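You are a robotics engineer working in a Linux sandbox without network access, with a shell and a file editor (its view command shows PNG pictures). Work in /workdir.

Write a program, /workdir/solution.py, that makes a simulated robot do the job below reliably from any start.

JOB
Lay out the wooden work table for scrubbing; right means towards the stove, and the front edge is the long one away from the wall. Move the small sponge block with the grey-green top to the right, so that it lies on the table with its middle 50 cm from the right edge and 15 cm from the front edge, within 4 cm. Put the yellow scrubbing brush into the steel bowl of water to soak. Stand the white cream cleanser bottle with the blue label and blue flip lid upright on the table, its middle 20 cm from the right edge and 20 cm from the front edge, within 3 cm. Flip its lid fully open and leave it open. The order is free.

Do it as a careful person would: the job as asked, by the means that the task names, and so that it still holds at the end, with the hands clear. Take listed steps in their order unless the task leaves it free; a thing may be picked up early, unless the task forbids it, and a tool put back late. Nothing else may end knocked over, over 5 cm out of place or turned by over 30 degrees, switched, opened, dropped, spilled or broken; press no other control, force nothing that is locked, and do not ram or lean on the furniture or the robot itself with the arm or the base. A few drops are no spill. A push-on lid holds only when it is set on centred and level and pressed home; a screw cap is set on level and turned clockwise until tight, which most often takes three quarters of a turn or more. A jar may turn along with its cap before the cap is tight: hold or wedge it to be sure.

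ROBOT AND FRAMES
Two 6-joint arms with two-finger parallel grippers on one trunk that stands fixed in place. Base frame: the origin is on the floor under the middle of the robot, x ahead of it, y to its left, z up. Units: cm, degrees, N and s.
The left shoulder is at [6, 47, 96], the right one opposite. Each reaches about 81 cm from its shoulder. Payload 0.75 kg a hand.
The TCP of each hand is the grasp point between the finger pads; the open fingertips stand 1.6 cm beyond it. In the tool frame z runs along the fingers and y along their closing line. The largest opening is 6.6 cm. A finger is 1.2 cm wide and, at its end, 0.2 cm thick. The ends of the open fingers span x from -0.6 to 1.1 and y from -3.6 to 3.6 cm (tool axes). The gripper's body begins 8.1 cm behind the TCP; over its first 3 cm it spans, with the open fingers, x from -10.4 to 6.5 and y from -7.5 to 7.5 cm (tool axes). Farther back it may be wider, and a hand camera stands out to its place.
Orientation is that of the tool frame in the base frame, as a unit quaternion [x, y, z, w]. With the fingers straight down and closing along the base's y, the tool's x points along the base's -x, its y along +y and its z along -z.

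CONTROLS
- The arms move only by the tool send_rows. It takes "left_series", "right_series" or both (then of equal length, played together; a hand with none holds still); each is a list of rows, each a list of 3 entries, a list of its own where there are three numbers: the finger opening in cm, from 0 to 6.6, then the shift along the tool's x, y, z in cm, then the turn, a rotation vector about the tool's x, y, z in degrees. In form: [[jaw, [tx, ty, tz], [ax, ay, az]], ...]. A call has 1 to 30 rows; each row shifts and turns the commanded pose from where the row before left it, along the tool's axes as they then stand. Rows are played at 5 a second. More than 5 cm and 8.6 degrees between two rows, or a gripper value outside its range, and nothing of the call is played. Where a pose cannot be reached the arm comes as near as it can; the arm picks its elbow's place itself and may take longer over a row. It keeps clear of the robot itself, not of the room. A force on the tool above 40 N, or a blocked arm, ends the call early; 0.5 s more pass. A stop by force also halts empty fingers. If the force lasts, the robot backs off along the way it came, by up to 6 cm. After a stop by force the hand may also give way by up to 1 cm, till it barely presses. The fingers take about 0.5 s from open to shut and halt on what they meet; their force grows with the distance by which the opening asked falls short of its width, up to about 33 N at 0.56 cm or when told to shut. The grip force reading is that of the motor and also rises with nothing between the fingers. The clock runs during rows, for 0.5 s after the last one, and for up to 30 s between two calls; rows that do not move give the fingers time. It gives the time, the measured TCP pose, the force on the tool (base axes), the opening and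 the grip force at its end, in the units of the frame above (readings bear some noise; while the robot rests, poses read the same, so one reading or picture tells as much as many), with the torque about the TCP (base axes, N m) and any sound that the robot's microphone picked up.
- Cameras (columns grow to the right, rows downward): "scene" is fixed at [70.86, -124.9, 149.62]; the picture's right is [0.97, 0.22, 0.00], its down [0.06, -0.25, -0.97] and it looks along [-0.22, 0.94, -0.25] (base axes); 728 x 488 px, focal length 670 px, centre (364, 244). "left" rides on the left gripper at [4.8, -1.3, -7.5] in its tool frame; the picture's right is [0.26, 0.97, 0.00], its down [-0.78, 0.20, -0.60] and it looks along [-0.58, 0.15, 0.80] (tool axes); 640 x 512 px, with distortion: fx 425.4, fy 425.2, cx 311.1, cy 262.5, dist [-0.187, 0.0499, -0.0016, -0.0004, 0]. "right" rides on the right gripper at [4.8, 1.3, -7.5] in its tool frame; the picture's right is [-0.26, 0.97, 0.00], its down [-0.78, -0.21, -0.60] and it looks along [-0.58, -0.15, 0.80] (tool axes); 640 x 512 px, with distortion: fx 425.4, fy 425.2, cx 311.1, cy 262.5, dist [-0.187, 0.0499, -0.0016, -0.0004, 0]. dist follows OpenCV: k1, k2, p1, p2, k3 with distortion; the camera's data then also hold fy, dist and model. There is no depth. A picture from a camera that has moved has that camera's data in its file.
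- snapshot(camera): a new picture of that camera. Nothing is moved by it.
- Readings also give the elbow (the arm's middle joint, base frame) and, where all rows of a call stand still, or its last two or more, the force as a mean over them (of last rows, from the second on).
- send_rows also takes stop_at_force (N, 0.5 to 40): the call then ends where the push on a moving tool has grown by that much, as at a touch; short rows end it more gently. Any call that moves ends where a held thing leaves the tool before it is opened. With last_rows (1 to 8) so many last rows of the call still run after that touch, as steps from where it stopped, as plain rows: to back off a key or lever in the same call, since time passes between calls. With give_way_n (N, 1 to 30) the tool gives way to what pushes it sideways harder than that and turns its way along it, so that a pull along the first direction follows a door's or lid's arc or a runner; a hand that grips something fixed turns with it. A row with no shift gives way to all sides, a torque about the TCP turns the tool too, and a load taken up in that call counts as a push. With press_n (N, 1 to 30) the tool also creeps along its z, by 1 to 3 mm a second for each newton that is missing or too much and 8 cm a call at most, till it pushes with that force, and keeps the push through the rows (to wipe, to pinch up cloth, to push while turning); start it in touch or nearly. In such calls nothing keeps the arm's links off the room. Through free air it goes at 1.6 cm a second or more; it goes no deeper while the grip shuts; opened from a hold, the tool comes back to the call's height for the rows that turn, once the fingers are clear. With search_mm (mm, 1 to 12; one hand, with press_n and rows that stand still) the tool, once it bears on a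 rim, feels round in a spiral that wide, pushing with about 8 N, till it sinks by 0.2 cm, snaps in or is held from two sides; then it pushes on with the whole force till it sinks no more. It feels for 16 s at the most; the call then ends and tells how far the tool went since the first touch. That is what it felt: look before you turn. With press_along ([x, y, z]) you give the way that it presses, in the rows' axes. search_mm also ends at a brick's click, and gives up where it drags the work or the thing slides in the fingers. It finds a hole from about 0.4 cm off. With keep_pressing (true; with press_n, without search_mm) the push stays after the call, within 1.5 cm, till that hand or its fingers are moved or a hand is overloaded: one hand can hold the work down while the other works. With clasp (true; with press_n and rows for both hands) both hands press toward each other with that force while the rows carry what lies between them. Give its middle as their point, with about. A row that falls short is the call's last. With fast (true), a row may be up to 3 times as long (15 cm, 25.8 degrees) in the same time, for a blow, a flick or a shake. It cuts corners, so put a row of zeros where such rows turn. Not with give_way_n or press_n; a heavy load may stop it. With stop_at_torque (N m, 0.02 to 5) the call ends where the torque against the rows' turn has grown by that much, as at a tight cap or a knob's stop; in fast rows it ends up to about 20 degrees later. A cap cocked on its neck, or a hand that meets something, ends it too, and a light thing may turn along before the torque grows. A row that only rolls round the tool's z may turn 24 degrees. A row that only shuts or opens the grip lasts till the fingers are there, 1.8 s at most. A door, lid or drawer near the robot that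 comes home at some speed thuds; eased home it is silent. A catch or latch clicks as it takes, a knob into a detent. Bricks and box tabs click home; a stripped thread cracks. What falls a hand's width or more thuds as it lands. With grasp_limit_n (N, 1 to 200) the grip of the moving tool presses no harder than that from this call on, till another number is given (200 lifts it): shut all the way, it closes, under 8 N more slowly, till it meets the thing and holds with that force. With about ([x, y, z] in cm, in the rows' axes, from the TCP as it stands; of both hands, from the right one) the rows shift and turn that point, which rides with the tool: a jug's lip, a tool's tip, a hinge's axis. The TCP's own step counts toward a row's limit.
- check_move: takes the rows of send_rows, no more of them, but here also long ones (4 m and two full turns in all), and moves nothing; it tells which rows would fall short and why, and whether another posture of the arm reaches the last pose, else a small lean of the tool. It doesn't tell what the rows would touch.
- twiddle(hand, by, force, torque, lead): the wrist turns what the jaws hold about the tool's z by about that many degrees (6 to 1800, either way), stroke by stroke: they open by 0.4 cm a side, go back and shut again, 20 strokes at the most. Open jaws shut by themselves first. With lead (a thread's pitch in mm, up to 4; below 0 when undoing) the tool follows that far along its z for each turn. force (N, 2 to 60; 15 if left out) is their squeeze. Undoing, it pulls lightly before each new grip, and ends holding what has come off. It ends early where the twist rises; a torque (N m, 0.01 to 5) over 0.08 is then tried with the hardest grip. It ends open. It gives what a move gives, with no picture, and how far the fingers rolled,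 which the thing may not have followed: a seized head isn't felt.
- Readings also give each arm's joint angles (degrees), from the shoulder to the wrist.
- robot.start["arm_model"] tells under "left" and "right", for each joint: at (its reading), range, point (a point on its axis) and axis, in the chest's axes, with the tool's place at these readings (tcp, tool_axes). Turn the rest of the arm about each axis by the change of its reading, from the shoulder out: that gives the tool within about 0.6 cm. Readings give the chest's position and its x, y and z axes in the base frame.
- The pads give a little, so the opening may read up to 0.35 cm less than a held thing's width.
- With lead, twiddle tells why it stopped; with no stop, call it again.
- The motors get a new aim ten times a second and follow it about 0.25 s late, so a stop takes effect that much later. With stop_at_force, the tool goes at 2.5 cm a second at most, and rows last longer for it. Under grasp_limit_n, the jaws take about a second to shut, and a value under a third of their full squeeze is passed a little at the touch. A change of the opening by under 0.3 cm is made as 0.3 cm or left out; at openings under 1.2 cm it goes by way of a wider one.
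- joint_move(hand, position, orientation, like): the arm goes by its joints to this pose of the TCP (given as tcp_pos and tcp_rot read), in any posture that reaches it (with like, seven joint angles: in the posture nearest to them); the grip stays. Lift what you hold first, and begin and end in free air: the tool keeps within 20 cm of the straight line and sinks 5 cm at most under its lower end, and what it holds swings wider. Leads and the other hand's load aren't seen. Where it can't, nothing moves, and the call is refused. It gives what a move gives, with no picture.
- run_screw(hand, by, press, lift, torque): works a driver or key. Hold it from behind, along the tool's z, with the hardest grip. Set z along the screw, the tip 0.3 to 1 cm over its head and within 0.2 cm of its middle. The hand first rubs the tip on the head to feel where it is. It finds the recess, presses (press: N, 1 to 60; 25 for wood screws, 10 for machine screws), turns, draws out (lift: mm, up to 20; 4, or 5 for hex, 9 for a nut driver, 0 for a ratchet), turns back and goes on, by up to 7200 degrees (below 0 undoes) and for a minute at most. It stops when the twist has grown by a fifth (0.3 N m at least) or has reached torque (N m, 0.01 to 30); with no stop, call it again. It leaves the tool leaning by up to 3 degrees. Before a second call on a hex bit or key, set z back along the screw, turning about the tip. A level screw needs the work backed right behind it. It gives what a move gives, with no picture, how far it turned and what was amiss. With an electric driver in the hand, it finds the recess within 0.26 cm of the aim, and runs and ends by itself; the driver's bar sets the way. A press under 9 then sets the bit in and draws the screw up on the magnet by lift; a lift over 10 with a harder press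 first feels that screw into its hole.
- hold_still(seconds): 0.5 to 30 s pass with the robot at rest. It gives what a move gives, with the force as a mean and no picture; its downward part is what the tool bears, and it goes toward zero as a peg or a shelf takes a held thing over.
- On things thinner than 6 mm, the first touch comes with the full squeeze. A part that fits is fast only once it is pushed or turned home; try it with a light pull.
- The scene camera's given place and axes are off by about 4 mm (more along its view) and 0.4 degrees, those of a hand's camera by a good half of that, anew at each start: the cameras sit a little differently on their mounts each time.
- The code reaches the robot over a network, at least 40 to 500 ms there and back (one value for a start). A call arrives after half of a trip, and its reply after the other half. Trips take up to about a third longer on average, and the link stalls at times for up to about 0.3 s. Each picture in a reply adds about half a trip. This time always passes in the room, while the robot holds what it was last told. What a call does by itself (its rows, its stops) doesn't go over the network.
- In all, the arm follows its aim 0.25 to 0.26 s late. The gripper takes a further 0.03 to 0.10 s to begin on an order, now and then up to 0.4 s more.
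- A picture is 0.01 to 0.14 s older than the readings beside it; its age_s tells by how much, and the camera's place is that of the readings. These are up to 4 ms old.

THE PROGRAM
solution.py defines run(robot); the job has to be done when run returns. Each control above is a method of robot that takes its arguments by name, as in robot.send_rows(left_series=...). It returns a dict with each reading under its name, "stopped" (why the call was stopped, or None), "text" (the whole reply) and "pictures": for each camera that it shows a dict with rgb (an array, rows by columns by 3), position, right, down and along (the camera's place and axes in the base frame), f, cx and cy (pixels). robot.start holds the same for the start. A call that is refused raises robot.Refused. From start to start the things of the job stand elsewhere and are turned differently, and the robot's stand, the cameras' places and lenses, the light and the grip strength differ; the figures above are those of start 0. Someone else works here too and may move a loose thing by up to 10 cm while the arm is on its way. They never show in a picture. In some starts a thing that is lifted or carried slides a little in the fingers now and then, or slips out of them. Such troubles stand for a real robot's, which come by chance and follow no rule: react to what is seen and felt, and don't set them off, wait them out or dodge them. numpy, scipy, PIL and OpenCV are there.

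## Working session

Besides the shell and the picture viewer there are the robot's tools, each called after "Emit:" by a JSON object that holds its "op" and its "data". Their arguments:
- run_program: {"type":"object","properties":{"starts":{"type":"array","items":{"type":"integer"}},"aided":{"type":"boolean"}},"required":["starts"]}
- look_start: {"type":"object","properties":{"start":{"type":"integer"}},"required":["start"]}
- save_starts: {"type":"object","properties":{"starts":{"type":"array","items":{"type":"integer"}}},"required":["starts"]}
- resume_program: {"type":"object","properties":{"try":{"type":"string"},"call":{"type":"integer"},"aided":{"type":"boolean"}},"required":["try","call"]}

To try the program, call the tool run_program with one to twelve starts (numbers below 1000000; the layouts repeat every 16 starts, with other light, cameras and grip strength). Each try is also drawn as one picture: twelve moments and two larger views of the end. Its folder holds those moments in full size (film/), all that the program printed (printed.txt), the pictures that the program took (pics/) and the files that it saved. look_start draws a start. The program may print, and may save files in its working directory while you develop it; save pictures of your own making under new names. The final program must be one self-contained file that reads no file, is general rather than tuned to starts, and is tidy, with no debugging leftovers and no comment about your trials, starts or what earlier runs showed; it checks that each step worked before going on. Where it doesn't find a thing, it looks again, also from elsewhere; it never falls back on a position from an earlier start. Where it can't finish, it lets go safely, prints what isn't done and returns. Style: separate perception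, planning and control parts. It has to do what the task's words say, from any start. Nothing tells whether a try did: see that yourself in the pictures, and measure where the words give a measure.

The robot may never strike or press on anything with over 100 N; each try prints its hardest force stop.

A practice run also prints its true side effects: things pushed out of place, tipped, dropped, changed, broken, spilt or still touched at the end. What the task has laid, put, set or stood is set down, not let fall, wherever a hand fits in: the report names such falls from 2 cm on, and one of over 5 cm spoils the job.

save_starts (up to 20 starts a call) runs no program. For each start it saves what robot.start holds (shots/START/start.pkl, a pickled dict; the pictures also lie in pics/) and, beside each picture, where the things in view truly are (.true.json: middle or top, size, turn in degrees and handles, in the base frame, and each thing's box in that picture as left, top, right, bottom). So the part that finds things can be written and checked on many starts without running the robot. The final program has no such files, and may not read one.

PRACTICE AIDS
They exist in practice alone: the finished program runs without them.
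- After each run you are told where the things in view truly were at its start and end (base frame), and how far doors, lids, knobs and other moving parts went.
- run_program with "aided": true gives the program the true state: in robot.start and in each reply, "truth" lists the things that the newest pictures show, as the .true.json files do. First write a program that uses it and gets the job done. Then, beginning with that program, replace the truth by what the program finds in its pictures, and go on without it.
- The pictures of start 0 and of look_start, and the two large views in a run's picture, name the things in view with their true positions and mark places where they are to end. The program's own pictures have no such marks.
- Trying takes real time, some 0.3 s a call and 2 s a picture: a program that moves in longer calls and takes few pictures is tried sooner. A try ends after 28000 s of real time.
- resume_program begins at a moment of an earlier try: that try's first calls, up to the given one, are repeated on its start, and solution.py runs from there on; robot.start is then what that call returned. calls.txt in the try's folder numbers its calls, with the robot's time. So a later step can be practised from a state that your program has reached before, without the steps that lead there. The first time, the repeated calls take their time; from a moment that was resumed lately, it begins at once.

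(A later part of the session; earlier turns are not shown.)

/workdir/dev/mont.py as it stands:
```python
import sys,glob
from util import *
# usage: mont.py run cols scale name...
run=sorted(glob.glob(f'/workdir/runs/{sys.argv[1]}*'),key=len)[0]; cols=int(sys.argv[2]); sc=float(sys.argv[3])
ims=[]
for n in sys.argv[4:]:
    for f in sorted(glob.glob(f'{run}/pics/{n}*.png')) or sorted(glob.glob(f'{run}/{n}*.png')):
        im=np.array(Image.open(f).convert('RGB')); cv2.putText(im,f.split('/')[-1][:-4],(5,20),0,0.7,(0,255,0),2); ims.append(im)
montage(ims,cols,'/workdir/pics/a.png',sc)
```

```bash
cd /workdir/runs; cat 047_start55/log.txt | cut -c1-220 | sed -n '/== stand_bottle/,$p' | head -150; ls 047_start55
```

```text
[65] == stand_bottle
[65] bottle_grip 0.65 at [ 51.   -2.  103.1] head 86 pitch 10 x [0.  0.2 1. ] lookout [10.5  0.  -8. ] (0.0s)
[65] route left to [ 30.  47. 116.] n47 gap 4.5 zmax 126 (0.0s)
[66] route right to [ 50.5  -8.  114.2] n35 gap 4.5 zmax 116 (0.0s)
[68] confirm bottle 0.94 [50.7 -0.8 89.5] h-2 t0 skew [ 1.7 -4.9 -1.1] true [51.5, -0.9, 100.3] -90.0 tilt 0 lid -0.0
[69]     right move [ 50.   -7.2 102.7] err [ 0.1 -0.  -0.4] q [29. 86. 91. 57.] w 6.6
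[70] fit bottle 0.92 [50.5 -0.5 89.4] h-2 t0  skew [ 1.1 -5.1 -1.1] true [51.5, -0.9, 100.3] -90.0 tilt 0 lid -0.0
[72]     right move [ 49.8  -6.8 102.9] err [-0.1  0.1 -0.1] q [29. 86. 92. 57.] w 6.6
[75]     right move [ 50.6  -0.5 101.7] err [-0.   0.  -0.2] q [36. 75. 92. 51.] w 6.6
[76]     right close [ 50.5  -0.5 101.8]  q [36. 74. 92. 51.] w 4.58
[77]     right rest [ 50.5  -0.5 101.8]  q [36. 75. 92. 51.] w 4.58
[77] == carry_bottle
[77] pivot_before_sweep 0 (0.2s)
[78]     right rest [ 50.5  -0.5 101.8]  q [36. 75. 92. 51.] w 4.58
[89]     right rest [ 44.3  -2.9 101.7]  q [36. 76. 85. 72.] w 4.58
[89]     right lower [ 44.3  -2.9 101.7]  q [36. 76. 85. 72.] w 4.58
[89] == flip_lid
[89] route left to [ 43.7   6.2 110.3] n28 gap 4.5 zmax 116 (0.0s)
[90] == lid_is_open
[91] read_cap bottle 0.97 [43.9 -3.4 89.4] h18 t2 0 skew [-0.9  1.   0. ] true [45.2, -3.0, 100.3] -71.0 tilt 2 lid -0.0
[91] == lid_is_open False 
[95]     left move [ 43.2   0.9 108.8] err [-0.  0.  0.] q [ 20.  88. -89.  46.] w 6.6
[95] == lid_is_open
[96] read_cap bottle 0.98 [44.2 -3.6 89.6] h13 t2 0 skew [-1.5  2.1  0. ] true [45.2, -3.0, 100.3] -71.0 tilt 2 lid -0.0
[96] == lid_is_open False 
[99]     left move [ 43.9  -3.5 107.7] err [-0.1  0.  -0.3] q [ 26.  79. -86.  42.] w 6.6
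[102]     left push_up [ 46.   -3.3 111.1]  q [ 28.  68. -76.  46.] w 6.6
[105]     left move [ 50.6  -3.1 115.5] err [-0.1 -0.1 -0.1] q [ 37.  45. -67.  53.] w 6.6
[106]     left move [ 49.9   5.7 117.4] err [ 0.1  0.  -0. ] q [ 23.  65. -73.  58.] w 6.6
[107]     left move [ 43.1   5.2 110. ] err [-0.  -0.   0.1] q [ 14.  93. -87.  50.] w 6.6
[107] == regrip_bottle
[108]     right open [ 44.2  -3.1 101.6]  q [35. 77. 85. 72.] w 6.58
[109]     right close [ 44.3  -3.1 101.6]  q [35. 77. 85. 72.] w 4.58
[110]     right rest [ 44.3  -3.1 101.6]  q [35. 77. 85. 72.] w 4.58
[110] == lid_is_open
[111] read_cap bottle 0.93 [44.  -3.6 89.5] h13 t1 150 skew [-2.   2.6  1.4] true [45.2, -3.1, 100.3] -71.0 tilt 1 lid 150.0
[111] == lid_is_open True 
[111] route left to [ 30.  47. 116.] n28 gap 4.5 zmax 116 (0.0s)
[112] == carry_bottle
[112] pivot_before_sweep 0 (0.2s)
[113]     right rest [ 44.3  -3.1 101.6]  q [35. 77. 85. 72.] w 4.58
[121]     right rest [ 45.7 -22.7 101.8]  q [ 34.  76.  67. 104.] w 4.58
[121]     right lower [ 45.7 -22.7 101.8]  q [ 34.  76.  67. 104.] w 4.58
[122]     right open [ 45.7 -22.8 101.7]  q [ 34.  76.  66. 104.] w 6.58
[123]     right move [ 49.8 -30.4 103.9] err [ 0.1 -0.  -0.5] q [ 40.  60.  66. 115.] w 6.58
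[123] == bottle_stands
[123] route right to [ 30.1 -35.5 133.7] n68 gap 4.2 zmax 136 (0.0s)
[125] TROUBLE the bottle is not where it was
[125] confirm bottle 0.19 [ 45.7 -22.7  90. ] h28 t0 skew [-0.3 -0.   5.2] true [47.4, -23.1, 100.3] -64.0 tilt 0 lid 150.0
[125] == recover
[125] == bottle_stands
[125] route right to [ 38. -22. 130.] n23 gap 4.5 zmax 134 (0.0s)
[127] detect bottle 0.65 [ 47.1 -23.6  90.6] h28 t0  skew [-1.8 -2.5  4.3] true [47.4, -23.1, 100.3] -64.0 tilt 0 lid 150.0
[127] route right to [ 44.8 -26.9 118.8] n79 gap 4.5 zmax 130 (0.0s)
[130] detect bottle 0.70 [ 47.3 -23.6  90.8] h26 t0  skew [-1.5  0.6  5.8] true [47.4, -23.1, 100.3] -64.0 tilt 0 lid 150.0
[130] route right to [ 30.1 -35.5 133.7] n76 gap 4.5 zmax 134 (0.0s)
[133] TROUBLE the bottle is not where it was
[133] confirm bottle 0.10 [ 47.3 -23.6  90.8] h26 t0 skew [-0.1 -0.   5.2] true [47.4, -23.1, 100.3] -64.0 tilt 0 lid 150.0
[133] == recover
[133] == bottle_stands
[133] route right to [ 38. -22. 130.] n23 gap 4.5 zmax 134 (0.0s)
[135] detect bottle 0.64 [ 47.1 -23.6  90.6] h28 t0  skew [-1.8 -2.5  4.2] true [47.4, -23.1, 100.3] -64.0 tilt 0 lid 150.0
[135] route right to [ 44.8 -26.9 118.8] n79 gap 4.5 zmax 130 (0.0s)
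[138] detect bottle 0.70 [ 47.4 -23.6  90.8] h26 t0  skew [-1.5  0.5  5.9] true [47.4, -23.1, 100.3] -64.0 tilt 0 lid 150.0
[138] route right to [ 30.1 -35.5 133.7] n76 gap 4.5 zmax 134 (0.0s)
[141] TROUBLE the bottle is not where it was
[141] confirm bottle 0.11 [ 47.4 -23.6  90.8] h26 t0 skew [-0.2 -0.   5.1] true [47.4, -23.1, 100.3] -64.0 tilt 0 lid 150.0
[141] == recover
[141] == bottle_stands
[141] route right to [ 38. -22. 130.] n23 gap 4.5 zmax 134 (0.0s)
[143] detect bottle 0.67 [ 47.1 -23.5  90.6] h28 t0  skew [-1.7 -2.5  4.3] true [47.4, -23.1, 100.3] -64.0 tilt 0 lid 150.0
[143] route right to [ 44.8 -26.9 118.8] n79 gap 4.5 zmax 130 (0.0s)
[146] detect bottle 0.70 [ 47.4 -23.6  90.8] h26 t0  skew [-1.4  0.5  5.9] true [47.4, -23.1, 100.3] -64.0 tilt 0 lid 150.0
[146] route right to [ 30.1 -35.5 133.7] n76 gap 4.5 zmax 134 (0.0s)
[149] TROUBLE the bottle is not where it was
[149] confirm bottle 0.10 [ 47.4 -23.6  90.8] h26 t0 skew [-0.  -0.   5.2] true [47.4, -23.1, 100.3] -64.0 tilt 0 lid 150.0
[149] == recover
[149] == bottle_stands
[149] route right to [ 38. -22. 130.] n23 gap 4.5 zmax 134 (0.0s)
[151] detect bottle 0.66 [ 47.1 -23.6  90.6] h28 t0  skew [-1.8 -2.5  4.3] true [47.4, -23.1, 100.3] -64.0 tilt 0 lid 150.0
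[151] route right to [ 44.8 -27.  118.8] n79 gap 4.5 zmax 130 (0.0s)
[154] detect bottle 0.71 [ 47.4 -23.6  90.8] h26 t0  skew [-1.5  0.5  5.8] true [47.4, -23.1, 100.3] -64.0 tilt 0 lid 150.0
[154] route right to [ 30.1 -35.5 133.7] n76 gap 4.5 zmax 134 (0.0s)
[157] TROUBLE the bottle is not where it was
[157] confirm bottle 0.12 [ 47.4 -23.6  90.8] h26 t0 skew [-0.2 -0.   5.1] true [47.4, -23.1, 100.3] -64.0 tilt 0 lid 150.0
[157] == recover
[157] == sponge_lies
[157] == sponge_lies True 
[157] == brush_soaks
[157] route left to [ 44.  30. 130.] n46 gap 4.5 zmax 130 (0.0s)
[159] detect bowl 0.94 [57.5 30.3 89.2] h-2 t0  skew [-5.4  0.2  0.7] true [57.4, 30.5, 95.0] -78.0 tilt 0
[159] route left to [ 41.3  35.5 126. ] n15 gap 4.5 zmax 130 (0.0s)
[161] confirm bowl 0.85 [58.4 30.  89. ] h-1 t0 skew [-5.9 -2.5  0.6] true [57.4, 30.5, 95.0] -78.0 tilt 0
[161] brush_in True (0.0s)
[161] == brush_soaks True 
[161] == bottle_stands
[161] route right to [ 38. -22. 130.] n23 gap 4.5 zmax 134 (0.0s)
[163] detect bottle 0.67 [ 47.2 -23.6  90.5] h28 t0  skew [-1.9 -2.6  4.3] true [47.4, -23.1, 100.3] -64.0 tilt 0 lid 150.0
[163] route right to [ 44.8 -27.  118.7] n79 gap 4.5 zmax 130 (0.0s)
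[166] detect bottle 0.70 [ 47.4 -23.6  90.8] h26 t0  skew [-1.6  0.6  6. ] true [47.4, -23.1, 100.3] -64.0 tilt 0 lid 150.0
[166] route right to [ 28. -20. 128.] n76 gap 4.5 zmax 128 (0.0s)
[169] detect bottle 0.49 [ 48.1 -12.3  90.7] h-164 t0  skew [0.3 1.3 4.7] true [47.4, -23.1, 100.3] -64.0 tilt 0 lid 150.0
[169] route right to [ 47.8 -16.4 118.9] n83 gap 4.5 zmax 128 (0.0s)
[172] detect bottle 0.28 [ 55.1 -18.1  91.8] h103 t0  skew [2.2 1.8 4.8] true [47.4, -23.1, 100.3] -64.0 tilt 0 lid 150.0
[172] route right to [ 34. -45. 127.] n79 gap 4.1 zmax 127 (0.0s)
[175] detect bottle 0.73 [ 46.7 -23.2  89.6] h26 t0  skew [-1.3 -6.   3. ] true [47.4, -23.1, 100.3] -64.0 tilt 0 lid 150.0
[175] route right to [ 30.1 -35.5 133.7] n35 gap 4.5 zmax 134 (0.0s)
[177] TROUBLE the bottle is not where it was
[177] confirm bottle 0.08 [ 46.7 -23.2  89.6] h26 t0 skew [-0.3 -0.1  5.2] true [47.4, -23.1, 100.3] -64.0 tilt 0 lid 150.0
[177] cpu 118.216485287
calls.txt
film
film.png
log.txt
o003_bowl_1.png
o003_sponge_2.png
o005_bowl_3.png
o008_bottle_7.png
o008_brush_4.png
o008_brush_5.png
o008_brush_6.png
o011_brush_10.png
o011_brush_8.png
o011_brush_9.png
o019_brush_11.png
o021_brush_12.png
o039_brush_13.png
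o042_brush_14.png
o054_bowl_15.png
o065_bowl_16.png
o068_bottle_17.png
o070_bottle_18.png
o091_bottle_19.png
o096_bottle_20.png
o111_bottle_21.png
o125_bottle_22.png
o127_bottle_23.png
o130_bottle_24.png
o133_bottle_25.png
o135_bottle_26.png
o138_bottle_27.png
o141_bottle_28.png
o143_bottle_29.png
o146_bottle_30.png
o149_bottle_31.png
o151_bottle_32.png
o154_bottle_33.png
o157_bottle_34.png
o159_bowl_35.png
o161_bowl_36.png
o163_bottle_37.png
o166_bottle_38.png
o169_bottle_39.png
o172_bottle_40.png
o175_bottle_41.png
o177_bottle_42.png
pics
printed.txt
solution.py
```

```bash
cd /workdir/runs; cat 047_start57/log.txt | cut -c1-220 | sed -n '/== stand_bottle/,$p' | head -150
```

```text
[67] == stand_bottle
[67] bottle_grip 0.65 at [ 46.9  -2.7 102.9] head 90 pitch 10 x [0.  0.2 1. ] lookout [10.5  0.  -8. ] (0.0s)
[67] route left to [ 30.  47. 116.] n47 gap 4.5 zmax 126 (0.0s)
[68] route right to [ 46.8  -8.8 114.2] n31 gap 4.5 zmax 116 (0.0s)
[70] confirm bottle 0.97 [47.  -1.5 90. ] h2 t0 skew [ 0.5  1.8 -2.4] true [46.8, -1.4, 100.3] -90.0 tilt 0 lid -0.0
[73]     right move [ 47.4  -8.  103.5] err [ 0.2 -0.  -0.2] q [28. 86. 88. 66.] w 6.59
[74] fit bottle 0.94 [46.7 -1.1 89.6] h1 t0  skew [ 0.2  1.8 -2.1] true [46.8, -1.4, 100.3] -90.0 tilt 0 lid -0.0
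[75]     right move [ 46.7  -7.6 103.1] err [-0.1 -0.  -0.1] q [27. 89. 90. 65.] w 6.59
[78]     right move [ 46.7  -1.2 101.8] err [-0.  -0.  -0.3] q [34. 80. 92. 59.] w 6.59
[79]     right close [ 46.6  -1.2 101.9]  q [34. 80. 92. 59.] w 4.46
[80]     right rest [ 46.6  -1.2 101.9]  q [34. 80. 92. 59.] w 4.46
[80] == carry_bottle
[80] pivot_before_sweep 0 (0.3s)
[81]     right rest [ 46.5  -1.2 101.9]  q [34. 80. 92. 59.] w 4.46
[89]     right rest [ 45.   -3.2 102. ]  q [33. 80. 86. 68.] w 4.46
[89]     right lower [ 45.   -3.2 102. ]  q [33. 80. 86. 68.] w 4.46
[89] == flip_lid
[89] route left to [ 44.4   5.8 110.3] n29 gap 4.5 zmax 116 (0.0s)
[91] == lid_is_open
[92] read_cap bottle 0.98 [45.1 -4.  89.7] h8 t1 0 skew [-0.6  0.5  0.3] true [45.3, -3.3, 100.3] -82.0 tilt 1 lid -0.0
[92] == lid_is_open False 
[95]     left move [ 44.7   0.6 108.9] err [-0.   0.1 -0.2] q [ 22.  83. -87.  48.] w 6.6
[95] == lid_is_open
[96] read_cap bottle 0.98 [44.9 -4.1 90. ] h9 t1 0 skew [-1.   0.7  0. ] true [45.3, -3.4, 100.3] -82.0 tilt 1 lid -0.0
[96] == lid_is_open False 
[100]     left move [ 45.   -3.9 108.2] err [-0.   0.  -0.2] q [ 28.  75. -84.  43.] w 6.6
[102]     left push_up [ 46.8  -4.1 111.2]  q [ 31.  64. -76.  46.] w 6.6
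[104]     left move [ 52.   -3.5 115.6] err [ 0.2 -0.1 -0.5] q [ 43.  35. -64.  56.] w 6.6
[105]     left move [ 51.3   5.2 117.4] err [ 0.1 -0.1 -0.2] q [ 27.  59. -72.  60.] w 6.6
[106]     left move [ 44.1   4.8 110.5] err [-0.1  0.   0.2] q [ 16.  90. -86.  50.] w 6.6
[106] == regrip_bottle
[107]     right open [ 45.1  -3.4 101.9]  q [33. 80. 86. 68.] w 6.57
[108]     right close [ 45.2  -3.3 101.9]  q [33. 80. 86. 68.] w 4.46
[109]     right rest [ 45.2  -3.3 101.9]  q [33. 80. 86. 68.] w 4.46
[109] == lid_is_open
[110] read_cap bottle 0.97 [45.2 -4.2 89.9] h9 t0 0 skew [-1.   0.6  0.4] true [45.5, -3.4, 100.3] -83.0 tilt 0 lid -0.0
[110] == lid_is_open False 
[112]     left move [ 45.2   0.4 109. ] err [ 0.2 -0.1 -0.3] q [ 23.  81. -85.  47.] w 6.6
[112] == lid_is_open
[113] read_cap bottle 0.98 [45.1 -4.3 90. ] h9 t0 0 skew [-1.3  0.7  0.4] true [45.5, -3.4, 100.3] -83.0 tilt 0 lid -0.0
[113] == lid_is_open False 
[116]     left move [ 45.4  -4.2 108.4] err [ 0.1 -0.1 -0.1] q [ 30.  72. -84.  44.] w 6.6
[119]     left push_up [ 47.6  -3.8 111.6]  q [ 32.  60. -72.  49.] w 6.6
[122]     left move [ 52.2  -3.9 115.4] err [ 0.  -0.3 -0.7] q [ 45.  32. -63.  56.] w 6.6
[123]     left move [ 51.5   4.8 117.2] err [ 0.1 -0.1 -0.2] q [ 28.  58. -71.  60.] w 6.6
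[124]     left move [ 44.5   4.5 110.5] err [-0.  -0.1  0.2] q [ 17.  88. -85.  51.] w 6.6
[124] == regrip_bottle
[125]     right open [ 45.2  -3.4 101.7]  q [33. 80. 86. 68.] w 6.57
[127]     right close [ 44.9  -3.3 101.8]  q [33. 80. 86. 68.] w 4.45
[128]     right rest [ 44.9  -3.3 101.8]  q [33. 80. 86. 68.] w 4.45
[128] == lid_is_open
[129] read_cap bottle 0.97 [45.  -4.4 90. ] h9 t1 0 skew [-1.6  1.1  0.7] true [45.3, -3.5, 100.3] -82.0 tilt 1 lid -0.0
[129] == lid_is_open False 
[132]     left move [ 44.7   0.2 109.2] err [ 0.  -0.  -0.2] q [ 23.  82. -85.  47.] w 6.6
[132] == lid_is_open
[133] read_cap bottle 0.98 [45.  -4.6 90. ] h9 t0 0 skew [-1.6  1.4  0.8] true [45.3, -3.5, 100.3] -82.0 tilt 1 lid -0.0
[133] == lid_is_open False 
[136]     left move [ 45.2  -4.3 108.3] err [ 0.1  0.1 -0.2] q [ 29.  73. -82.  44.] w 6.6
[139]     left push_up [ 47.7  -3.9 111.6]  q [ 33.  59. -71.  49.] w 6.6
[143]     left move [ 51.9  -3.6 116.2] err [0.1 0.2 0.1] q [ 44.  31. -63.  57.] w 6.6
[144]     left move [ 51.2   5.3 118.4] err [0.1 0.1 0.3] q [ 27.  56. -71.  61.] w 6.6
[145]     left move [ 44.1   4.6 110.5] err [-0.2  0.2  0.1] q [ 16.  89. -85.  51.] w 6.6
[145] == regrip_bottle
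[146]     right open [ 45.1  -3.3 101.8]  q [34. 80. 86. 68.] w 6.6
[147]     right close [ 45.1  -3.3 101.8]  q [34. 80. 87. 68.] w 4.45
[148]     right rest [ 45.1  -3.3 101.8]  q [34. 80. 87. 68.] w 4.45
[148] == lid_is_open
[149] read_cap bottle 0.98 [45.1 -4.6 90. ] h9 t0 0 skew [-1.6  1.   1.1] true [45.4, -3.6, 100.3] -82.0 tilt 0 lid -0.0
[149] == lid_is_open False 
[149] route left to [ 30.  47. 116.] n29 gap 4.5 zmax 116 (0.0s)
[150] TROUBLE the lid doesn't come open
[150] == recover
[153]     right rest [ 45.2  -3.2 101.7]  q [34. 80. 89. 68.] w 4.45
[153]     right lower [ 45.2  -3.2 101.7]  q [34. 80. 89. 68.] w 4.45
[154]     right open [ 45.2  -3.2 101.6]  q [34. 80. 88. 68.] w 6.6
[155]     right move [ 46.5 -12.  102.5] err [ 0.  -0.  -0.7] q [29. 87. 84. 76.] w 6.6
[155] == bottle_stands
[155] route right to [ 38. -22. 130.] n57 gap 3.4 zmax 142 (0.1s)
[158] detect bottle 0.96 [45.8 -4.6 90.3] h7 t0  skew [ 3.   0.7 -1.1] true [45.5, -3.6, 100.3] -83.0 tilt 0 lid -0.0
[158] == bottle_stands False None
[158] == stand_bottle
[158] route left to [ 44.  30. 130.] n46 gap 4.5 zmax 130 (0.0s)
[160] detect bowl 0.83 [61.9 27.7 90.1] h6 t0  skew [-1.   1.8  0.3] true [62.2, 27.7, 95.0] 3.0 tilt 0
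[160] detect sponge 0.98 [41.7 48.2 90.3] h85 t0  skew [-1.   0.6  0.3] true [41.0, 48.5, 91.4]  tilt 
[160] bottle_grip 0.65 at [ 45.8  -4.6 102.8] head 97 pitch 10 x [-0.   0.2  1. ] lookout [10.5  0.  -8. ] (0.0s)
[160] route left to [ 30.  47. 116.] n46 gap 4.5 zmax 130 (0.0s)
[161] route right to [ 46.5 -10.6 114.2] n29 gap 4.4 zmax 130 (0.0s)
[163] confirm bottle 0.97 [45.7 -3.7 90. ] h8 t0 skew [ 0.2  1.9 -2.5] true [45.5, -3.6, 100.3] -83.0 tilt 0 lid -0.0
[166]     right move [ 46.6 -10.1 103.4] err [ 0.  -0.  -0.3] q [29. 85. 85. 75.] w 6.6
[167] fit bottle 0.87 [45.5 -3.6 90. ] h7 t0  skew [-0.3  1.8 -2.6] true [45.5, -3.6, 100.3] -83.0 tilt 0 lid -0.0
[168]     right move [ 46.4  -9.9 103.8] err [0.  0.1 0.2] q [29. 85. 86. 75.] w 6.6
[171]     right move [ 45.5  -3.6 102.5] err [-0. -0.  0.] q [33. 80. 88. 68.] w 6.6
[172]     right close [ 45.3  -3.6 102.7]  q [33. 80. 88. 69.] w 4.47
[173]     right rest [ 45.3  -3.6 102.7]  q [33. 80. 88. 68.] w 4.47
[173] == carry_bottle
[173] == flip_lid
[173] route left to [ 44.9   5.5 110.3] n30 gap 4.5 zmax 116 (0.0s)
[174] == lid_is_open
[175] read_cap bottle 0.98 [45.4 -4.  89.8] h7 t1 0 skew [-0.8 -0.1  0.4] true [45.6, -3.5, 100.3] -83.0 tilt 1 lid -0.0
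[175] == lid_is_open False 
[178]     left move [ 45.3   0.3 109. ] err [ 0.1 -0.  -0.1] q [ 24.  81. -85.  48.] w 6.6
[178] == lid_is_open
[179] read_cap bottle 0.98 [45.4 -4.3 90. ] h8 t0 0 skew [-1.2 -0.1  0.5] true [45.6, -3.5, 100.3] -83.0 tilt 1 lid -0.0
[179] == lid_is_open False 
[182]     left move [ 45.8  -4.1 108.3] err [ 0.2  0.1 -0.1] q [ 30.  71. -83.  45.] w 6.6
[185]     left push_up [ 47.6  -4.  111.4]  q [ 33.  60. -71.  48.] w 6.6
[189]     left move [ 52.5  -3.4 116. ] err [ 0.2  0.2 -0.1] q [ 45.  30. -63.  57.] w 6.6
[190]     left move [ 51.5   5.6 118.3] err [-0.2  0.2  0.4] q [ 27.  57. -72.  61.] w 6.6
[191]     left move [ 44.9   4.7 110.2] err [ 0.1  0.1 -0.1] q [ 18.  88. -85.  52.] w 6.6
[191] == regrip_bottle
[192]     right open [ 45.4  -3.6 102.5]  q [33. 80. 88. 69.] w 6.57
[193]     right close [ 45.4  -3.6 102.5]  q [33. 80. 88. 68.] w 4.47
[194]     right rest [ 45.4  -3.6 102.5]  q [33. 80. 88. 69.] w 4.47
[194] == lid_is_open
[195] read_cap bottle 0.97 [45.5 -4.3 89.9] h8 t0 0 skew [-1.4 -0.1  0.6] true [45.6, -3.5, 100.3] -83.0 tilt 0 lid -0.0
[195] == lid_is_open False 
[198]     left move [ 45.4   0.3 109.3] err [0.1 0.  0. ] q [ 24.  80. -84.  48.] w 6.6
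[198] == lid_is_open
[199] read_cap bottle 0.98 [45.5 -4.5 90. ] h8 t0 0 skew [-1.4  0.1  0.8] true [45.6, -3.5, 100.3] -83.0 tilt 0 lid -0.0
[199] == lid_is_open False 
[202]     left move [ 45.7  -4.2 108.3] err [ 0.   0.  -0.1] q [ 30.  71. -83.  45.] w 6.6
[204]     left push_up [ 47.7  -4.1 111.4]  q [ 33.  59. -72.  49.] w 6.6
[206]     left move [ 52.7  -3.6 115.1] err [ 0.3 -0.  -1. ] q [ 47.  28. -62.  58.] w 6.6
[207]     left move [ 52.1   5.1 116.4] err [ 0.2  0.  -0.7] q [ 30.  56. -71.  61.] w 6.6
[208]     left move [ 44.9   4.6 110.2] err [ 0.   0.  -0.1] q [ 18.  87. -84.  52.] w 6.6
[208] == regrip_bottle
[209]     right open [ 45.4  -3.6 102.4]  q [33. 80. 87. 68.] w 6.57
[212]     right close [ 45.4  -3.6 102.5]  q [33. 80. 88. 69.] w 4.47
[213]     right rest [ 45.3  -3.6 102.6]  q [33. 80. 88. 69.] w 4.47
[213] == lid_is_open
[214] read_cap bottle 0.97 [45.5 -4.5 89.9] h8 t0 0 skew [-1.3  0.3  1.2] true [45.6, -3.6, 100.3] -83.0 tilt 0 lid -0.0
[214] == lid_is_open False 
[216]     left move [ 45.4   0.4 108.9] err [ 0.1  0.1 -0.3] q [ 24.  80. -84.  49.] w 6.6
[216] == lid_is_open
[217] read_cap bottle 0.98 [45.5 -4.5 89.9] h8 t0 0 skew [-1.3  0.5  1.2] true [45.6, -3.6, 100.3] -83.0 tilt 0 lid -0.0
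[217] == lid_is_open False 
[220]     left move [ 45.8  -4.2 108.2] err [ 0.2  0.1 -0.2] q [ 31.  71. -82.  45.] w 6.6
[222]     left push_up [ 47.5  -4.4 111.2]  q [ 34.  58. -73.  50.] w 6.6
[225]     left move [ 52.5  -3.5 116. ] err [ 0.1  0.1 -0. ] q [ 47.  26. -62.  59.] w 6.6
[226]     left move [ 52.1   5.4 117.3] err [ 0.3  0.2 -0.6] q [ 30.  55. -71.  62.] w 6.6
[227]     left move [ 44.9   4.7 110.3] err [0.  0.1 0.1] q [ 18.  87. -84.  52.] w 6.6
[227] == regrip_bottle
[228]     right open [ 45.4  -3.6 102.5]  q [33. 80. 88. 68.] w 6.57
[229]     right close [ 45.4  -3.6 102.5]  q [33. 80. 88. 68.] w 4.46
[230]     right rest [ 45.4  -3.6 102.5]  q [33. 80. 88. 68.] w 4.46
[230] == lid_is_open
[231] read_cap bottle 0.98 [45.6 -4.5 90. ] h8 t0 0 skew [-1.7  0.4  1.4] true [45.7, -3.7, 100.3] -83.0 tilt 0 lid -0.0
[231] == lid_is_open False 
[231] route left to [ 30.  47. 116.] n30 gap 4.5 zmax 116 (0.0s)
[232] TROUBLE the lid doesn't come open
```

```bash
cd /workdir/dev; python mont.py 047_start55 2 1.0 o125 o127 o130 o133; grep -B3 -A3 TROUBLE ../runs/047_start74/log.txt | cut -c1-200
```

```text
[121]     right move [ 54.3 -33.1 104. ] err [ 0.  -0.1 -0.7] q [ 45.  53.  72. 112.] w 6.58
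[121] == bottle_stands
[121] route right to [ 34.5 -38.7 133.7] n65 gap 4.4 zmax 138 (0.0s)
[123] TROUBLE the bottle is not where it was
[123] confirm bottle 0.12 [ 51.5 -24.7  90. ] h19 t0 skew [ 2.5 -0.1 -2.1] true [51.7, -24.8, 100.3] -64.0 tilt 0 lid 150.0
[123] == recover
[123] == bottle_stands
--
[134] route right to [ 34. -45. 127.] n67 gap 4.5 zmax 127 (0.0s)
[137] detect bottle 0.82 [ 51.5 -24.7  90.3] h27 t0  skew [ 0.7  0.9 -1.8] true [51.7, -24.8, 100.3] -64.0 tilt 0 lid 150.0
[137] route right to [ 34.5 -38.7 133.7] n25 gap 4.5 zmax 134 (0.0s)
[139] TROUBLE the bottle is not where it was
[139] confirm bottle 0.16 [ 51.5 -24.7  90.3] h27 t0 skew [ 2.6 -0.1 -2.1] true [51.7, -24.8, 100.3] -64.0 tilt 0 lid 150.0
[139] == recover
[139] == bottle_stands
```

View /workdir/pics/a.png

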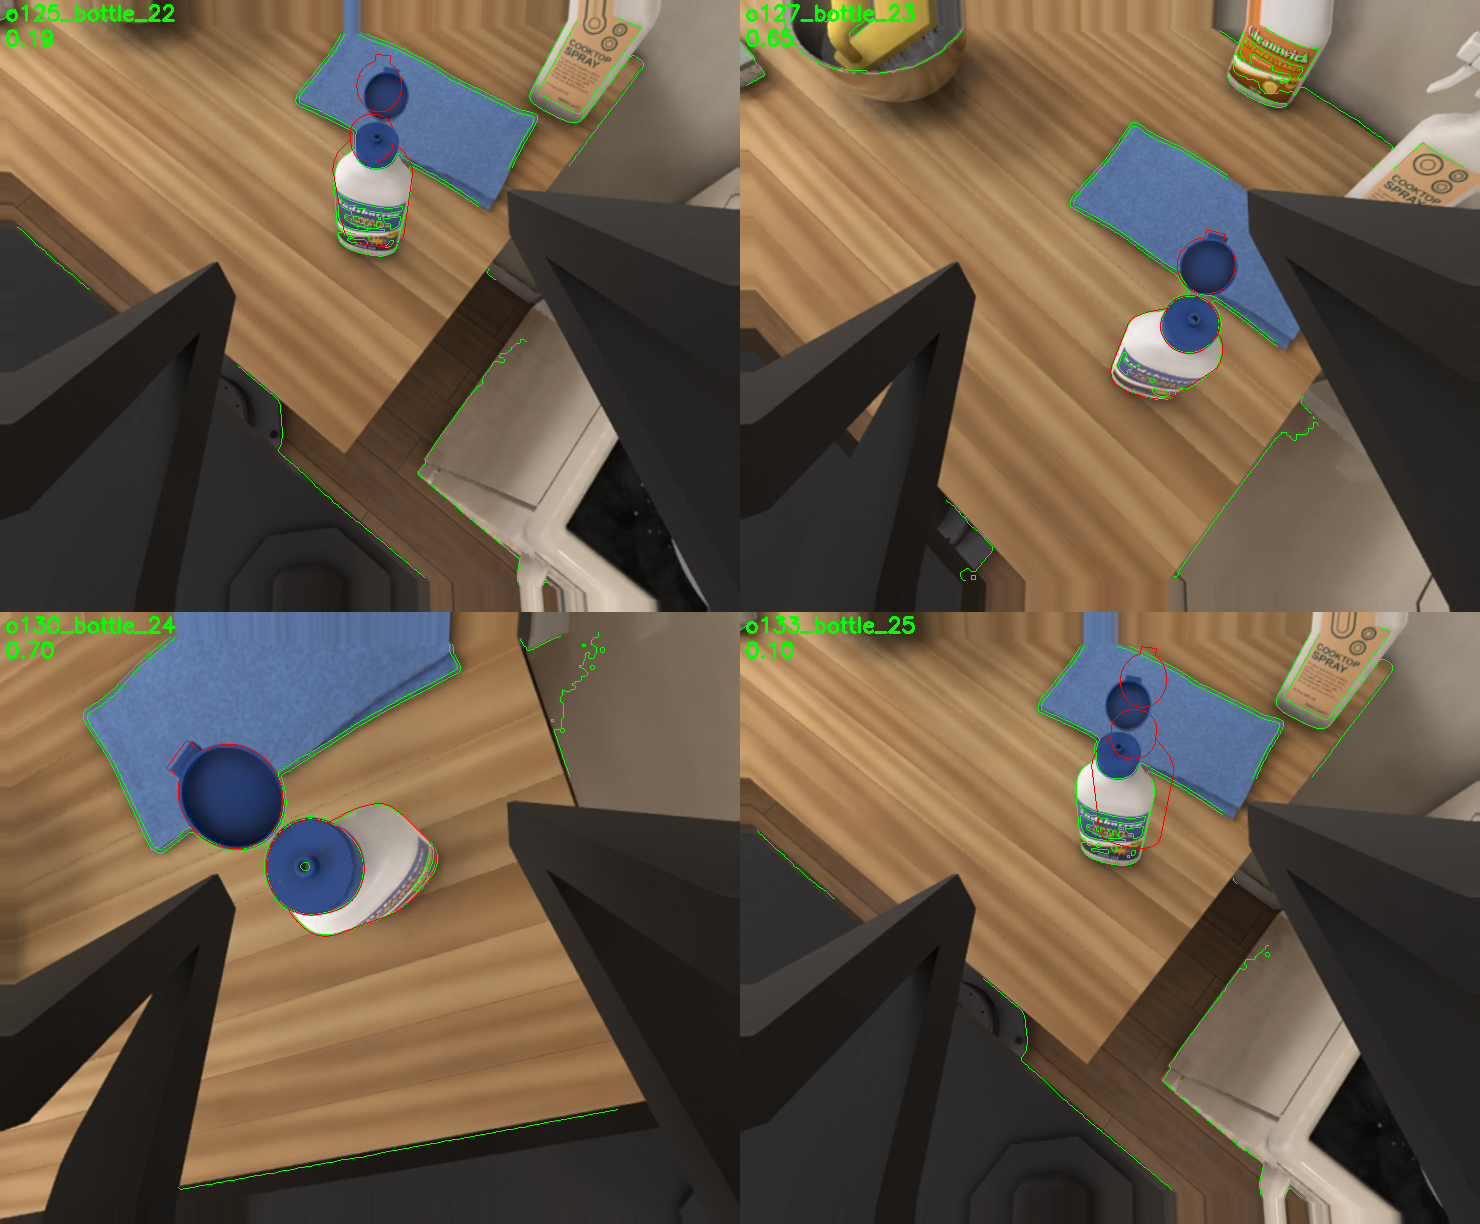

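```bash
cd /workdir/runs; for d in 0[34]*_start*; do [ -f $d/log.txt ] || continue; s=${d#*start}; n=$(grep -c push_up $d/log.txt); [ $n -gt 0 ] && echo "$d L$((s%16)) flips $n $(grep -m2 read_cap $d/log.txt | tail -1 | cut -d' ' -f4- | cut -c1-110)"; done | sort -k2,2V | awk '{print}' | cut -c1-150
```

```text
046_start64 L0 flips 1 0.97 [43.8 -4.8 89.6] h20 t0 0 skew [-0.7 -1.5 -1.2] true [45.4, -4.1, 100.3] -64.0 tilt 3 lid -0.0
046_start49 L1 flips 1 0.97 [42.5 -2.3 90.2] h22 t1 0 skew [ 0.1  2.5 -0.1] true [42.6, -2.1, 100.3] -66.0 tilt 1 lid -0.0
046_start51 L3 flips 1 0.98 [43.5 -3.5 90. ] h17 t0 0 skew [-1.2 -0.   0.1] true [44.2, -2.7, 100.3] -75.0 tilt 0 lid -0.0
046_start52 L4 flips 1 0.98 [43.3 -2.7 89.8] h16 t1 0 skew [-1.3  0.8 -0.9] true [43.7, -2.8, 100.3] -73.0 tilt 1 lid -0.0
046_start54 L6 flips 1 0.97 [44.3 -2.8 91.5] h19 t1 0 skew [ 1.9 -1.4 -0.8] true [43.9, -3.0, 100.3] -63.0 tilt 0 lid -0.0
046_start70 L6 flips 1 0.97 [45.2 -3.  91. ] h19 t1 0 skew [ 0.4 -2.2 -1.2] true [44.7, -3.2, 100.3] -62.0 tilt 0 lid -0.0
047_start54 L6 flips 1 0.97 [45.2 -2.4 91.5] h16 t1 0 skew [ 1.7 -1.6 -1.1] true [44.9, -2.8, 100.3] -62.0 tilt 0 lid -0.0
047_start70 L6 flips 1 0.97 [44.9 -2.5 91. ] h18 t1 0 skew [ 1.3 -2.5 -1. ] true [44.4, -2.9, 100.3] -61.0 tilt 2 lid -0.0
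046_start55 L7 flips 1 0.98 [43.5 -4.1 89.6] h21 t1 0 skew [-1.4  2.1 -0.3] true [44.6, -3.2, 100.3] -68.0 tilt 2 lid -0.0
046_start71 L7 flips 1 0.98 [44.2 -4.  89.5] h19 t1 0 skew [-1.6  1.5  0. ] true [45.1, -3.1, 100.3] -69.0 tilt 1 lid -0.0
047_start55 L7 flips 1 0.98 [44.2 -3.6 89.6] h13 t2 0 skew [-1.5  2.1  0. ] true [45.2, -3.0, 100.3] -71.0 tilt 2 lid -0.0
030_start1017 L9 flips 1 0.97 [44.9 -3.8 89.6] h10 t0 0 skew [-0.9  0.4  0.2] true [45.4, -3.7, 100.3] -82.0 tilt 1 lid -0.0
046_start57 L9 flips 3 0.98 [45.1 -3.7 90. ] h8 t1 0 skew [-1.2 -0.5 -0. ] true [45.3, -3.0, 100.3] -82.0 tilt 1 lid -0.0
046_start73 L9 flips 1 0.98 [45.4 -3.5 89.7] h8 t1 0 skew [-1.3  0.3 -0.2] true [45.4, -3.2, 100.3] -82.0 tilt 0 lid -0.0
047_start57 L9 flips 12 0.98 [44.9 -4.1 90. ] h9 t1 0 skew [-1.   0.7  0. ] true [45.3, -3.4, 100.3] -82.0 tilt 1 lid -0.0
047_start74 L10 flips 1 0.97 [44.7 -2.  91.4] h19 t2 0 skew [ 2.1 -3.5 -1.2] true [44.6, -2.9, 100.3] -60.0 tilt 1 lid -0.0
047_start59 L11 flips 1 0.98 [44.2 -2.6 90. ] h12 t0 0 skew [-0.5  0.1  0.2] true [44.6, -2.7, 100.3] -74.0 tilt 1 lid -0.0
030_start1021 L13 flips 1 0.97 [43.5 -2.8 89.3] h20 t1 0 skew [-1.5  0.9 -1.1] true [44.4, -2.5, 100.3] -60.0 tilt 1 lid -0.0
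046_start62 L14 flips 1 0.97 [44.5 -2.2 90.7] h21 t1 0 skew [ 1.2 -1.2 -0.9] true [43.9, -2.2, 100.3] -61.0 tilt 0 lid -0.0
046_start63 L15 flips 1 0.97 [44.7 -2.1 90.9] h21 t1 0 skew [ 1.2 -0.3 -0.7] true [44.1, -3.0, 100.3] -69.0 tilt 1 lid -0.0
```

```bash
cd /workdir/dev; cat util.py; cat rl.py | head -40; python mont.py 047_start57 3 0.8 o096 o113 o133; ls ../runs/047_start57/pics | head -40; sed -n 92,110p ../runs/047_start57/calls.txt | cut -c1-150
```

```text
import json,pickle,numpy as np,cv2
from PIL import Image
def load(s):
    d=pickle.load(open(f'/workdir/shots/{s}/start.pkl','rb'))
    t={}
    for c in ('scene','left','right'):
        for x in json.load(open(f'/workdir/shots/{s}/pics/000_{c}.true.json'))['things']:
            t.setdefault(x['name'],{}).update({k:v for k,v in x.items() if k!='box'})
            if 'box' in x: t[x['name']]['box_'+c]=x['box']
    return d,t
def loadpic(path):
    p=json.load(open(path.replace('.png','.json')))
    p['rgb']=np.array(Image.open(path).convert('RGB'))
    return p
def proj(p,X):
    R=np.array([p['right'],p['down'],p['along']],float)
    Xc=(np.atleast_2d(X)-np.array(p['position']))@R.T
    K=np.array([[p['f'],0,p['cx']],[0,p.get('fy',p['f']),p['cy']],[0,0,1]])
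    u,_=cv2.projectPoints(Xc,np.zeros(3),np.zeros(3),K,np.array(p.get('dist',np.zeros(5)),float))
    return u[:,0]
def montage(ims,cols,path,scale=1.0):
    h=max(i.shape[0] for i in ims); w=max(i.shape[1] for i in ims)
    rows=(len(ims)+cols-1)//cols
    W=np.zeros((rows*h,cols*w,3),np.uint8)
    for k,i in enumerate(ims):
        if i.ndim==2: i=np.dstack([i]*3)
        W[(k//cols)*h:(k//cols)*h+i.shape[0],(k%cols)*w:(k%cols)*w+i.shape[1]]=i
    if scale!=1: W=cv2.resize(W,None,fx=scale,fy=scale,interpolation=cv2.INTER_AREA if scale<1 else cv2.INTER_CUBIC)
    Image.fromarray(W).save(path)
def ortho(p,origin,ex,ey,half,res=20):
    """orthographic resampling of picture p on the plane origin + a*ex + b*ey, with a cm grid"""
    a=np.arange(-half[0]*res,half[0]*res)/res; b=np.arange(half[1]*res,-half[1]*res,-1)/res
    A,B=np.meshgrid(a,b); X=np.array(origin)+A[...,None]*np.array(ex)+B[...,None]*np.array(ey)
    u=proj(p,X.reshape(-1,3)).reshape(*A.shape,2).astype(np.float32)
    im=cv2.remap(p['rgb'],u[...,0],u[...,1],cv2.INTER_CUBIC); o=im.copy()
    for k in range(0,im.shape[1],res): cv2.line(o,(k,0),(k,im.shape[0]),(255,0,0) if k==half[0]*res else (0,0,0),1)
    for k in range(0,im.shape[0],res): cv2.line(o,(0,k),(im.shape[1],k),(255,0,0) if k==half[1]*res else (0,0,0),1)
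    return cv2.addWeighted(im,0.75,o,0.25,0)
from t1 import *
import re
def pic_of(run, call):
    snaps=[int(l.split()[0]) for l in open(f'{run}/calls.txt') if 'snapshot' in l]
    pics=[f for f in sorted(glob.glob(f'{run}/pics/*.png')) if not f.split('/')[-1].startswith('000')]
    return pics[snaps.index(call)]
def entries(run, key):
    for l in open(f'{run}/log.txt'):
        if key in l: yield int(l[1:l.index(']')]), l
000_left.json
000_left.png
000_right.json
000_right.png
000_scene.json
000_scene.png
004_left.json
004_left.png
006_left.json
006_left.png
010_right.json
010_right.png
014_right.json
014_right.png
018_right.json
018_right.png
020_right.json
020_right.png
024_right.json
024_right.png
027_right.json
027_right.png
047_left.json
047_left.png
052_left.json
052_left.png
063_left.json
063_left.png
067_left.json
067_left.png
083_left.json
083_left.png
087_right.json
087_right.png
092_right.json
092_right.png
112_left.json
112_left.png
117_left.json
117_left.png
92 189.9 s snapshot
93 195.8 s send_rows
94 196.9 s send_rows
95 197.7 s send_rows
96 197.9 s snapshot
97 202.9 s send_rows
98 204.1 s send_rows
99 205.0 s send_rows
100 205.8 s send_rows
101 210.7 s send_rows
102 211.7 s send_rows
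103 216.6 s send_rows
104 219.0 s send_rows
105 220.7 s send_rows
106 222.6 s send_rows
107 224.0 s send_rows
108 225.7 s send_rows
109 226.5 s send_rows
110 226.6 s snapshot
```

View /workdir/pics/a.png

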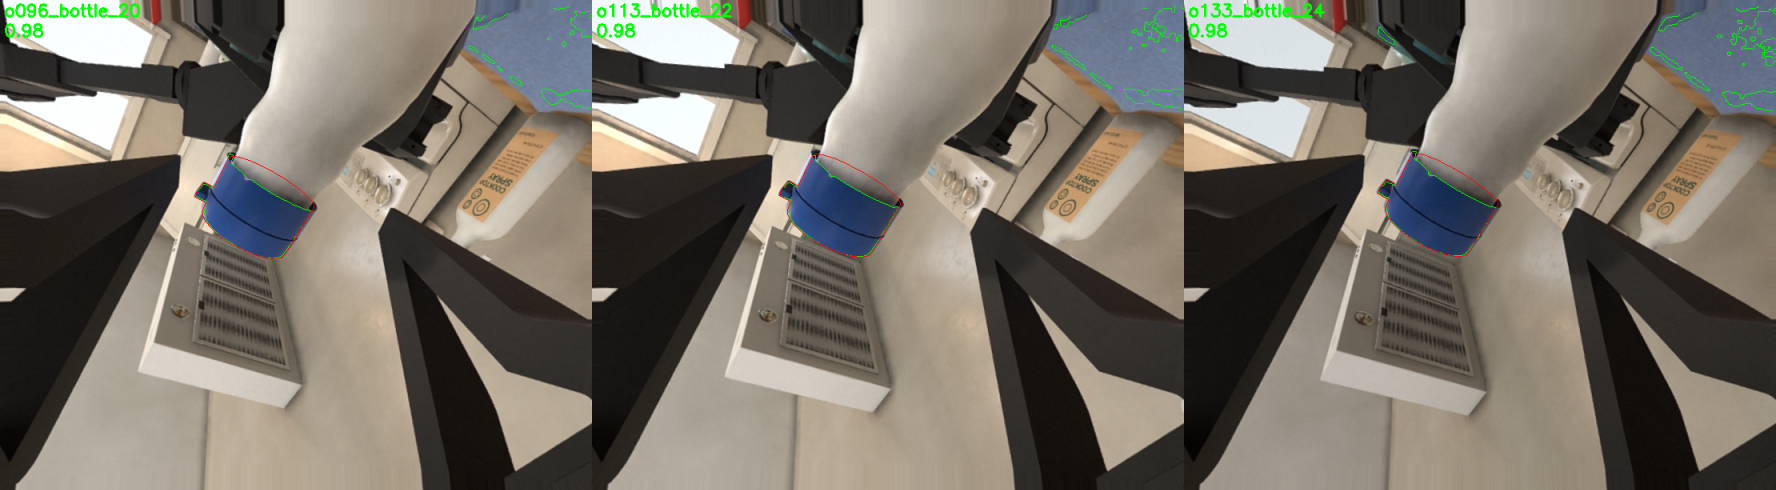

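```bash
cd /workdir/runs; for d in 0[12]*_start*; do [ -f $d/log.txt ] || continue; s=${d#*start}; n=$(grep -c push_up $d/log.txt); [ $n -gt 0 ] && echo "$d L$((s%16)) flips $n $(grep -m2 read_cap $d/log.txt | tail -1 | cut -d' ' -f4- | cut -c1-110)"; done | sort -k2,2V | cut -c1-130 | awk '$4>1 || $2=="L9"'; ls -d 0[12]*_start* | wc -l; cat ../dev/exp_base.py | head -50
```

```text
018_start1 L1 flips 2 0.92 [44.  -4.9 90.9] h-158 t10 0 skew [ 6.   0.5 -0.1] true [42.6, -1.6, 100.4] -65.0 tilt 3 lid -0.0
018_start9 L9 flips 1 0.71 [44.8 -3.  90.4] h-171 t2 125 skew [-1.4  0.7  0.1] true [45.0, -3.7, 100.3] -81.0 tilt 0 lid -0.0
022_start57 L9 flips 2 0.98 [44.7 -4.2 90. ] h10 t1 0 skew [-0.9  1.   0.2] true [45.0, -3.4, 100.3] -81.0 tilt 1 lid -0.0
024_start9 L9 flips 1 0.98 [44.5 -3.9 89.7] h9 t1 0 skew [-1.1  1.   0.7] true [44.9, -3.6, 100.3] -82.0 tilt 2 lid -0.0
019_start27 L11 flips 2 0.97 [44.5 -2.6 90.3] h16 t0 0 skew [-0.   0.2  0.2] true [44.7, -2.2, 100.3] -75.0 tilt 0 lid -0.0
024_start12 L12 flips 2 0.97 [42.8 -1.8 89.9] h21 t2 0 skew [ 1.1 -3.1 -0.8] true [43.4, -2.0, 100.3] -60.0 tilt 1 lid -0.0
106
import numpy as np, cv2, json, time
from scipy.spatial.transform import Rotation as Rot
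np.set_printoptions(precision=2, suppress=True, linewidth=200)

def orient(az, pitch, roll=0.0):
    """az: heading of the fingers; pitch: 0 level, 90 straight down; roll about the fingers."""
    R0 = np.array([[0,0,1],[0,1,0],[-1,0,0]],float)
    return Rot.from_euler('ZY',[az,pitch],degrees=True).as_matrix() @ R0 @ Rot.from_euler('z',roll,degrees=True).as_matrix()

class Arm:
    def __init__(s, robot, side):
        s.robot, s.side = robot, side
        s.take(robot.start)
        s.p, s.R = s.mp.copy(), s.mR.copy()
        s.jaw = min(6.6, robot.start[side+'_gripper_width'])
    def take(s, r):
        s.r = r
        s.mp = np.array(r[s.side+'_tcp_pos'],float); s.mR = Rot.from_quat(r[s.side+'_tcp_rot']).as_matrix()
        s.F = np.array(r[s.side+'_ft_force']); s.w = r[s.side+'_gripper_width']
    def show(s, tag=''):
        print(tag, s.side, 't',s.r['t'],'cmd', s.p, 'err', s.mp-s.p, 'rerr', Rot.from_matrix(s.mR@s.R.T).as_rotvec(degrees=True), 'F', s.F, 'w', s.w, s.r[s.side+'_finger_force'], 'q', s.r[s.side+'_joint angles'], 'stop', s.r['stopped'], list(s.r.get('pictures',{})))
    def rows(s, way, step=3.0, turn=7.0):
        out=[]; p,R=s.p,s.R
        for p1,R1 in way:
            p1=np.array(p1,float); R1=R if R1 is None else R1
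            rv=Rot.from_matrix(R.T@R1).as_rotvec(degrees=True)
            n=int(max(1,np.ceil(np.linalg.norm(p1-p)/step),np.ceil(np.linalg.norm(rv)/turn)))
            d=(p1-p)/n
            for i in range(n):
                out.append([s.jaw,(R.T@d).tolist(),(rv/n).tolist()])
                R=R@Rot.from_rotvec(rv/n,degrees=True).as_matrix()
            p=p1
        return out,p,R
    def go(s, *way, step=3.0, turn=7.0, tag='', still=0, **kw):
        rows,p,R=s.rows(way,step,turn)
        rows+= [[s.jaw,[0,0,0],[0,0,0]]]*still
        for i in range(0,len(rows),30):
            r=s.robot.send_rows(**{s.side+'_series':rows[i:i+30]},**kw)
            s.take(r)
            if r['stopped']: break
        s.p,s.R=p,R
        s.show(tag)
        return r
    def grip(s, w, n=3, **kw):
        s.jaw=w
        r=s.robot.send_rows(**{s.side+'_series':[[w,[0,0,0],[0,0,0]]]*n},**kw); s.take(r); s.show('grip'); return r
def thing(r,name):
    for t in r.get('truth',[]):
        if t['name']==name: return t
```

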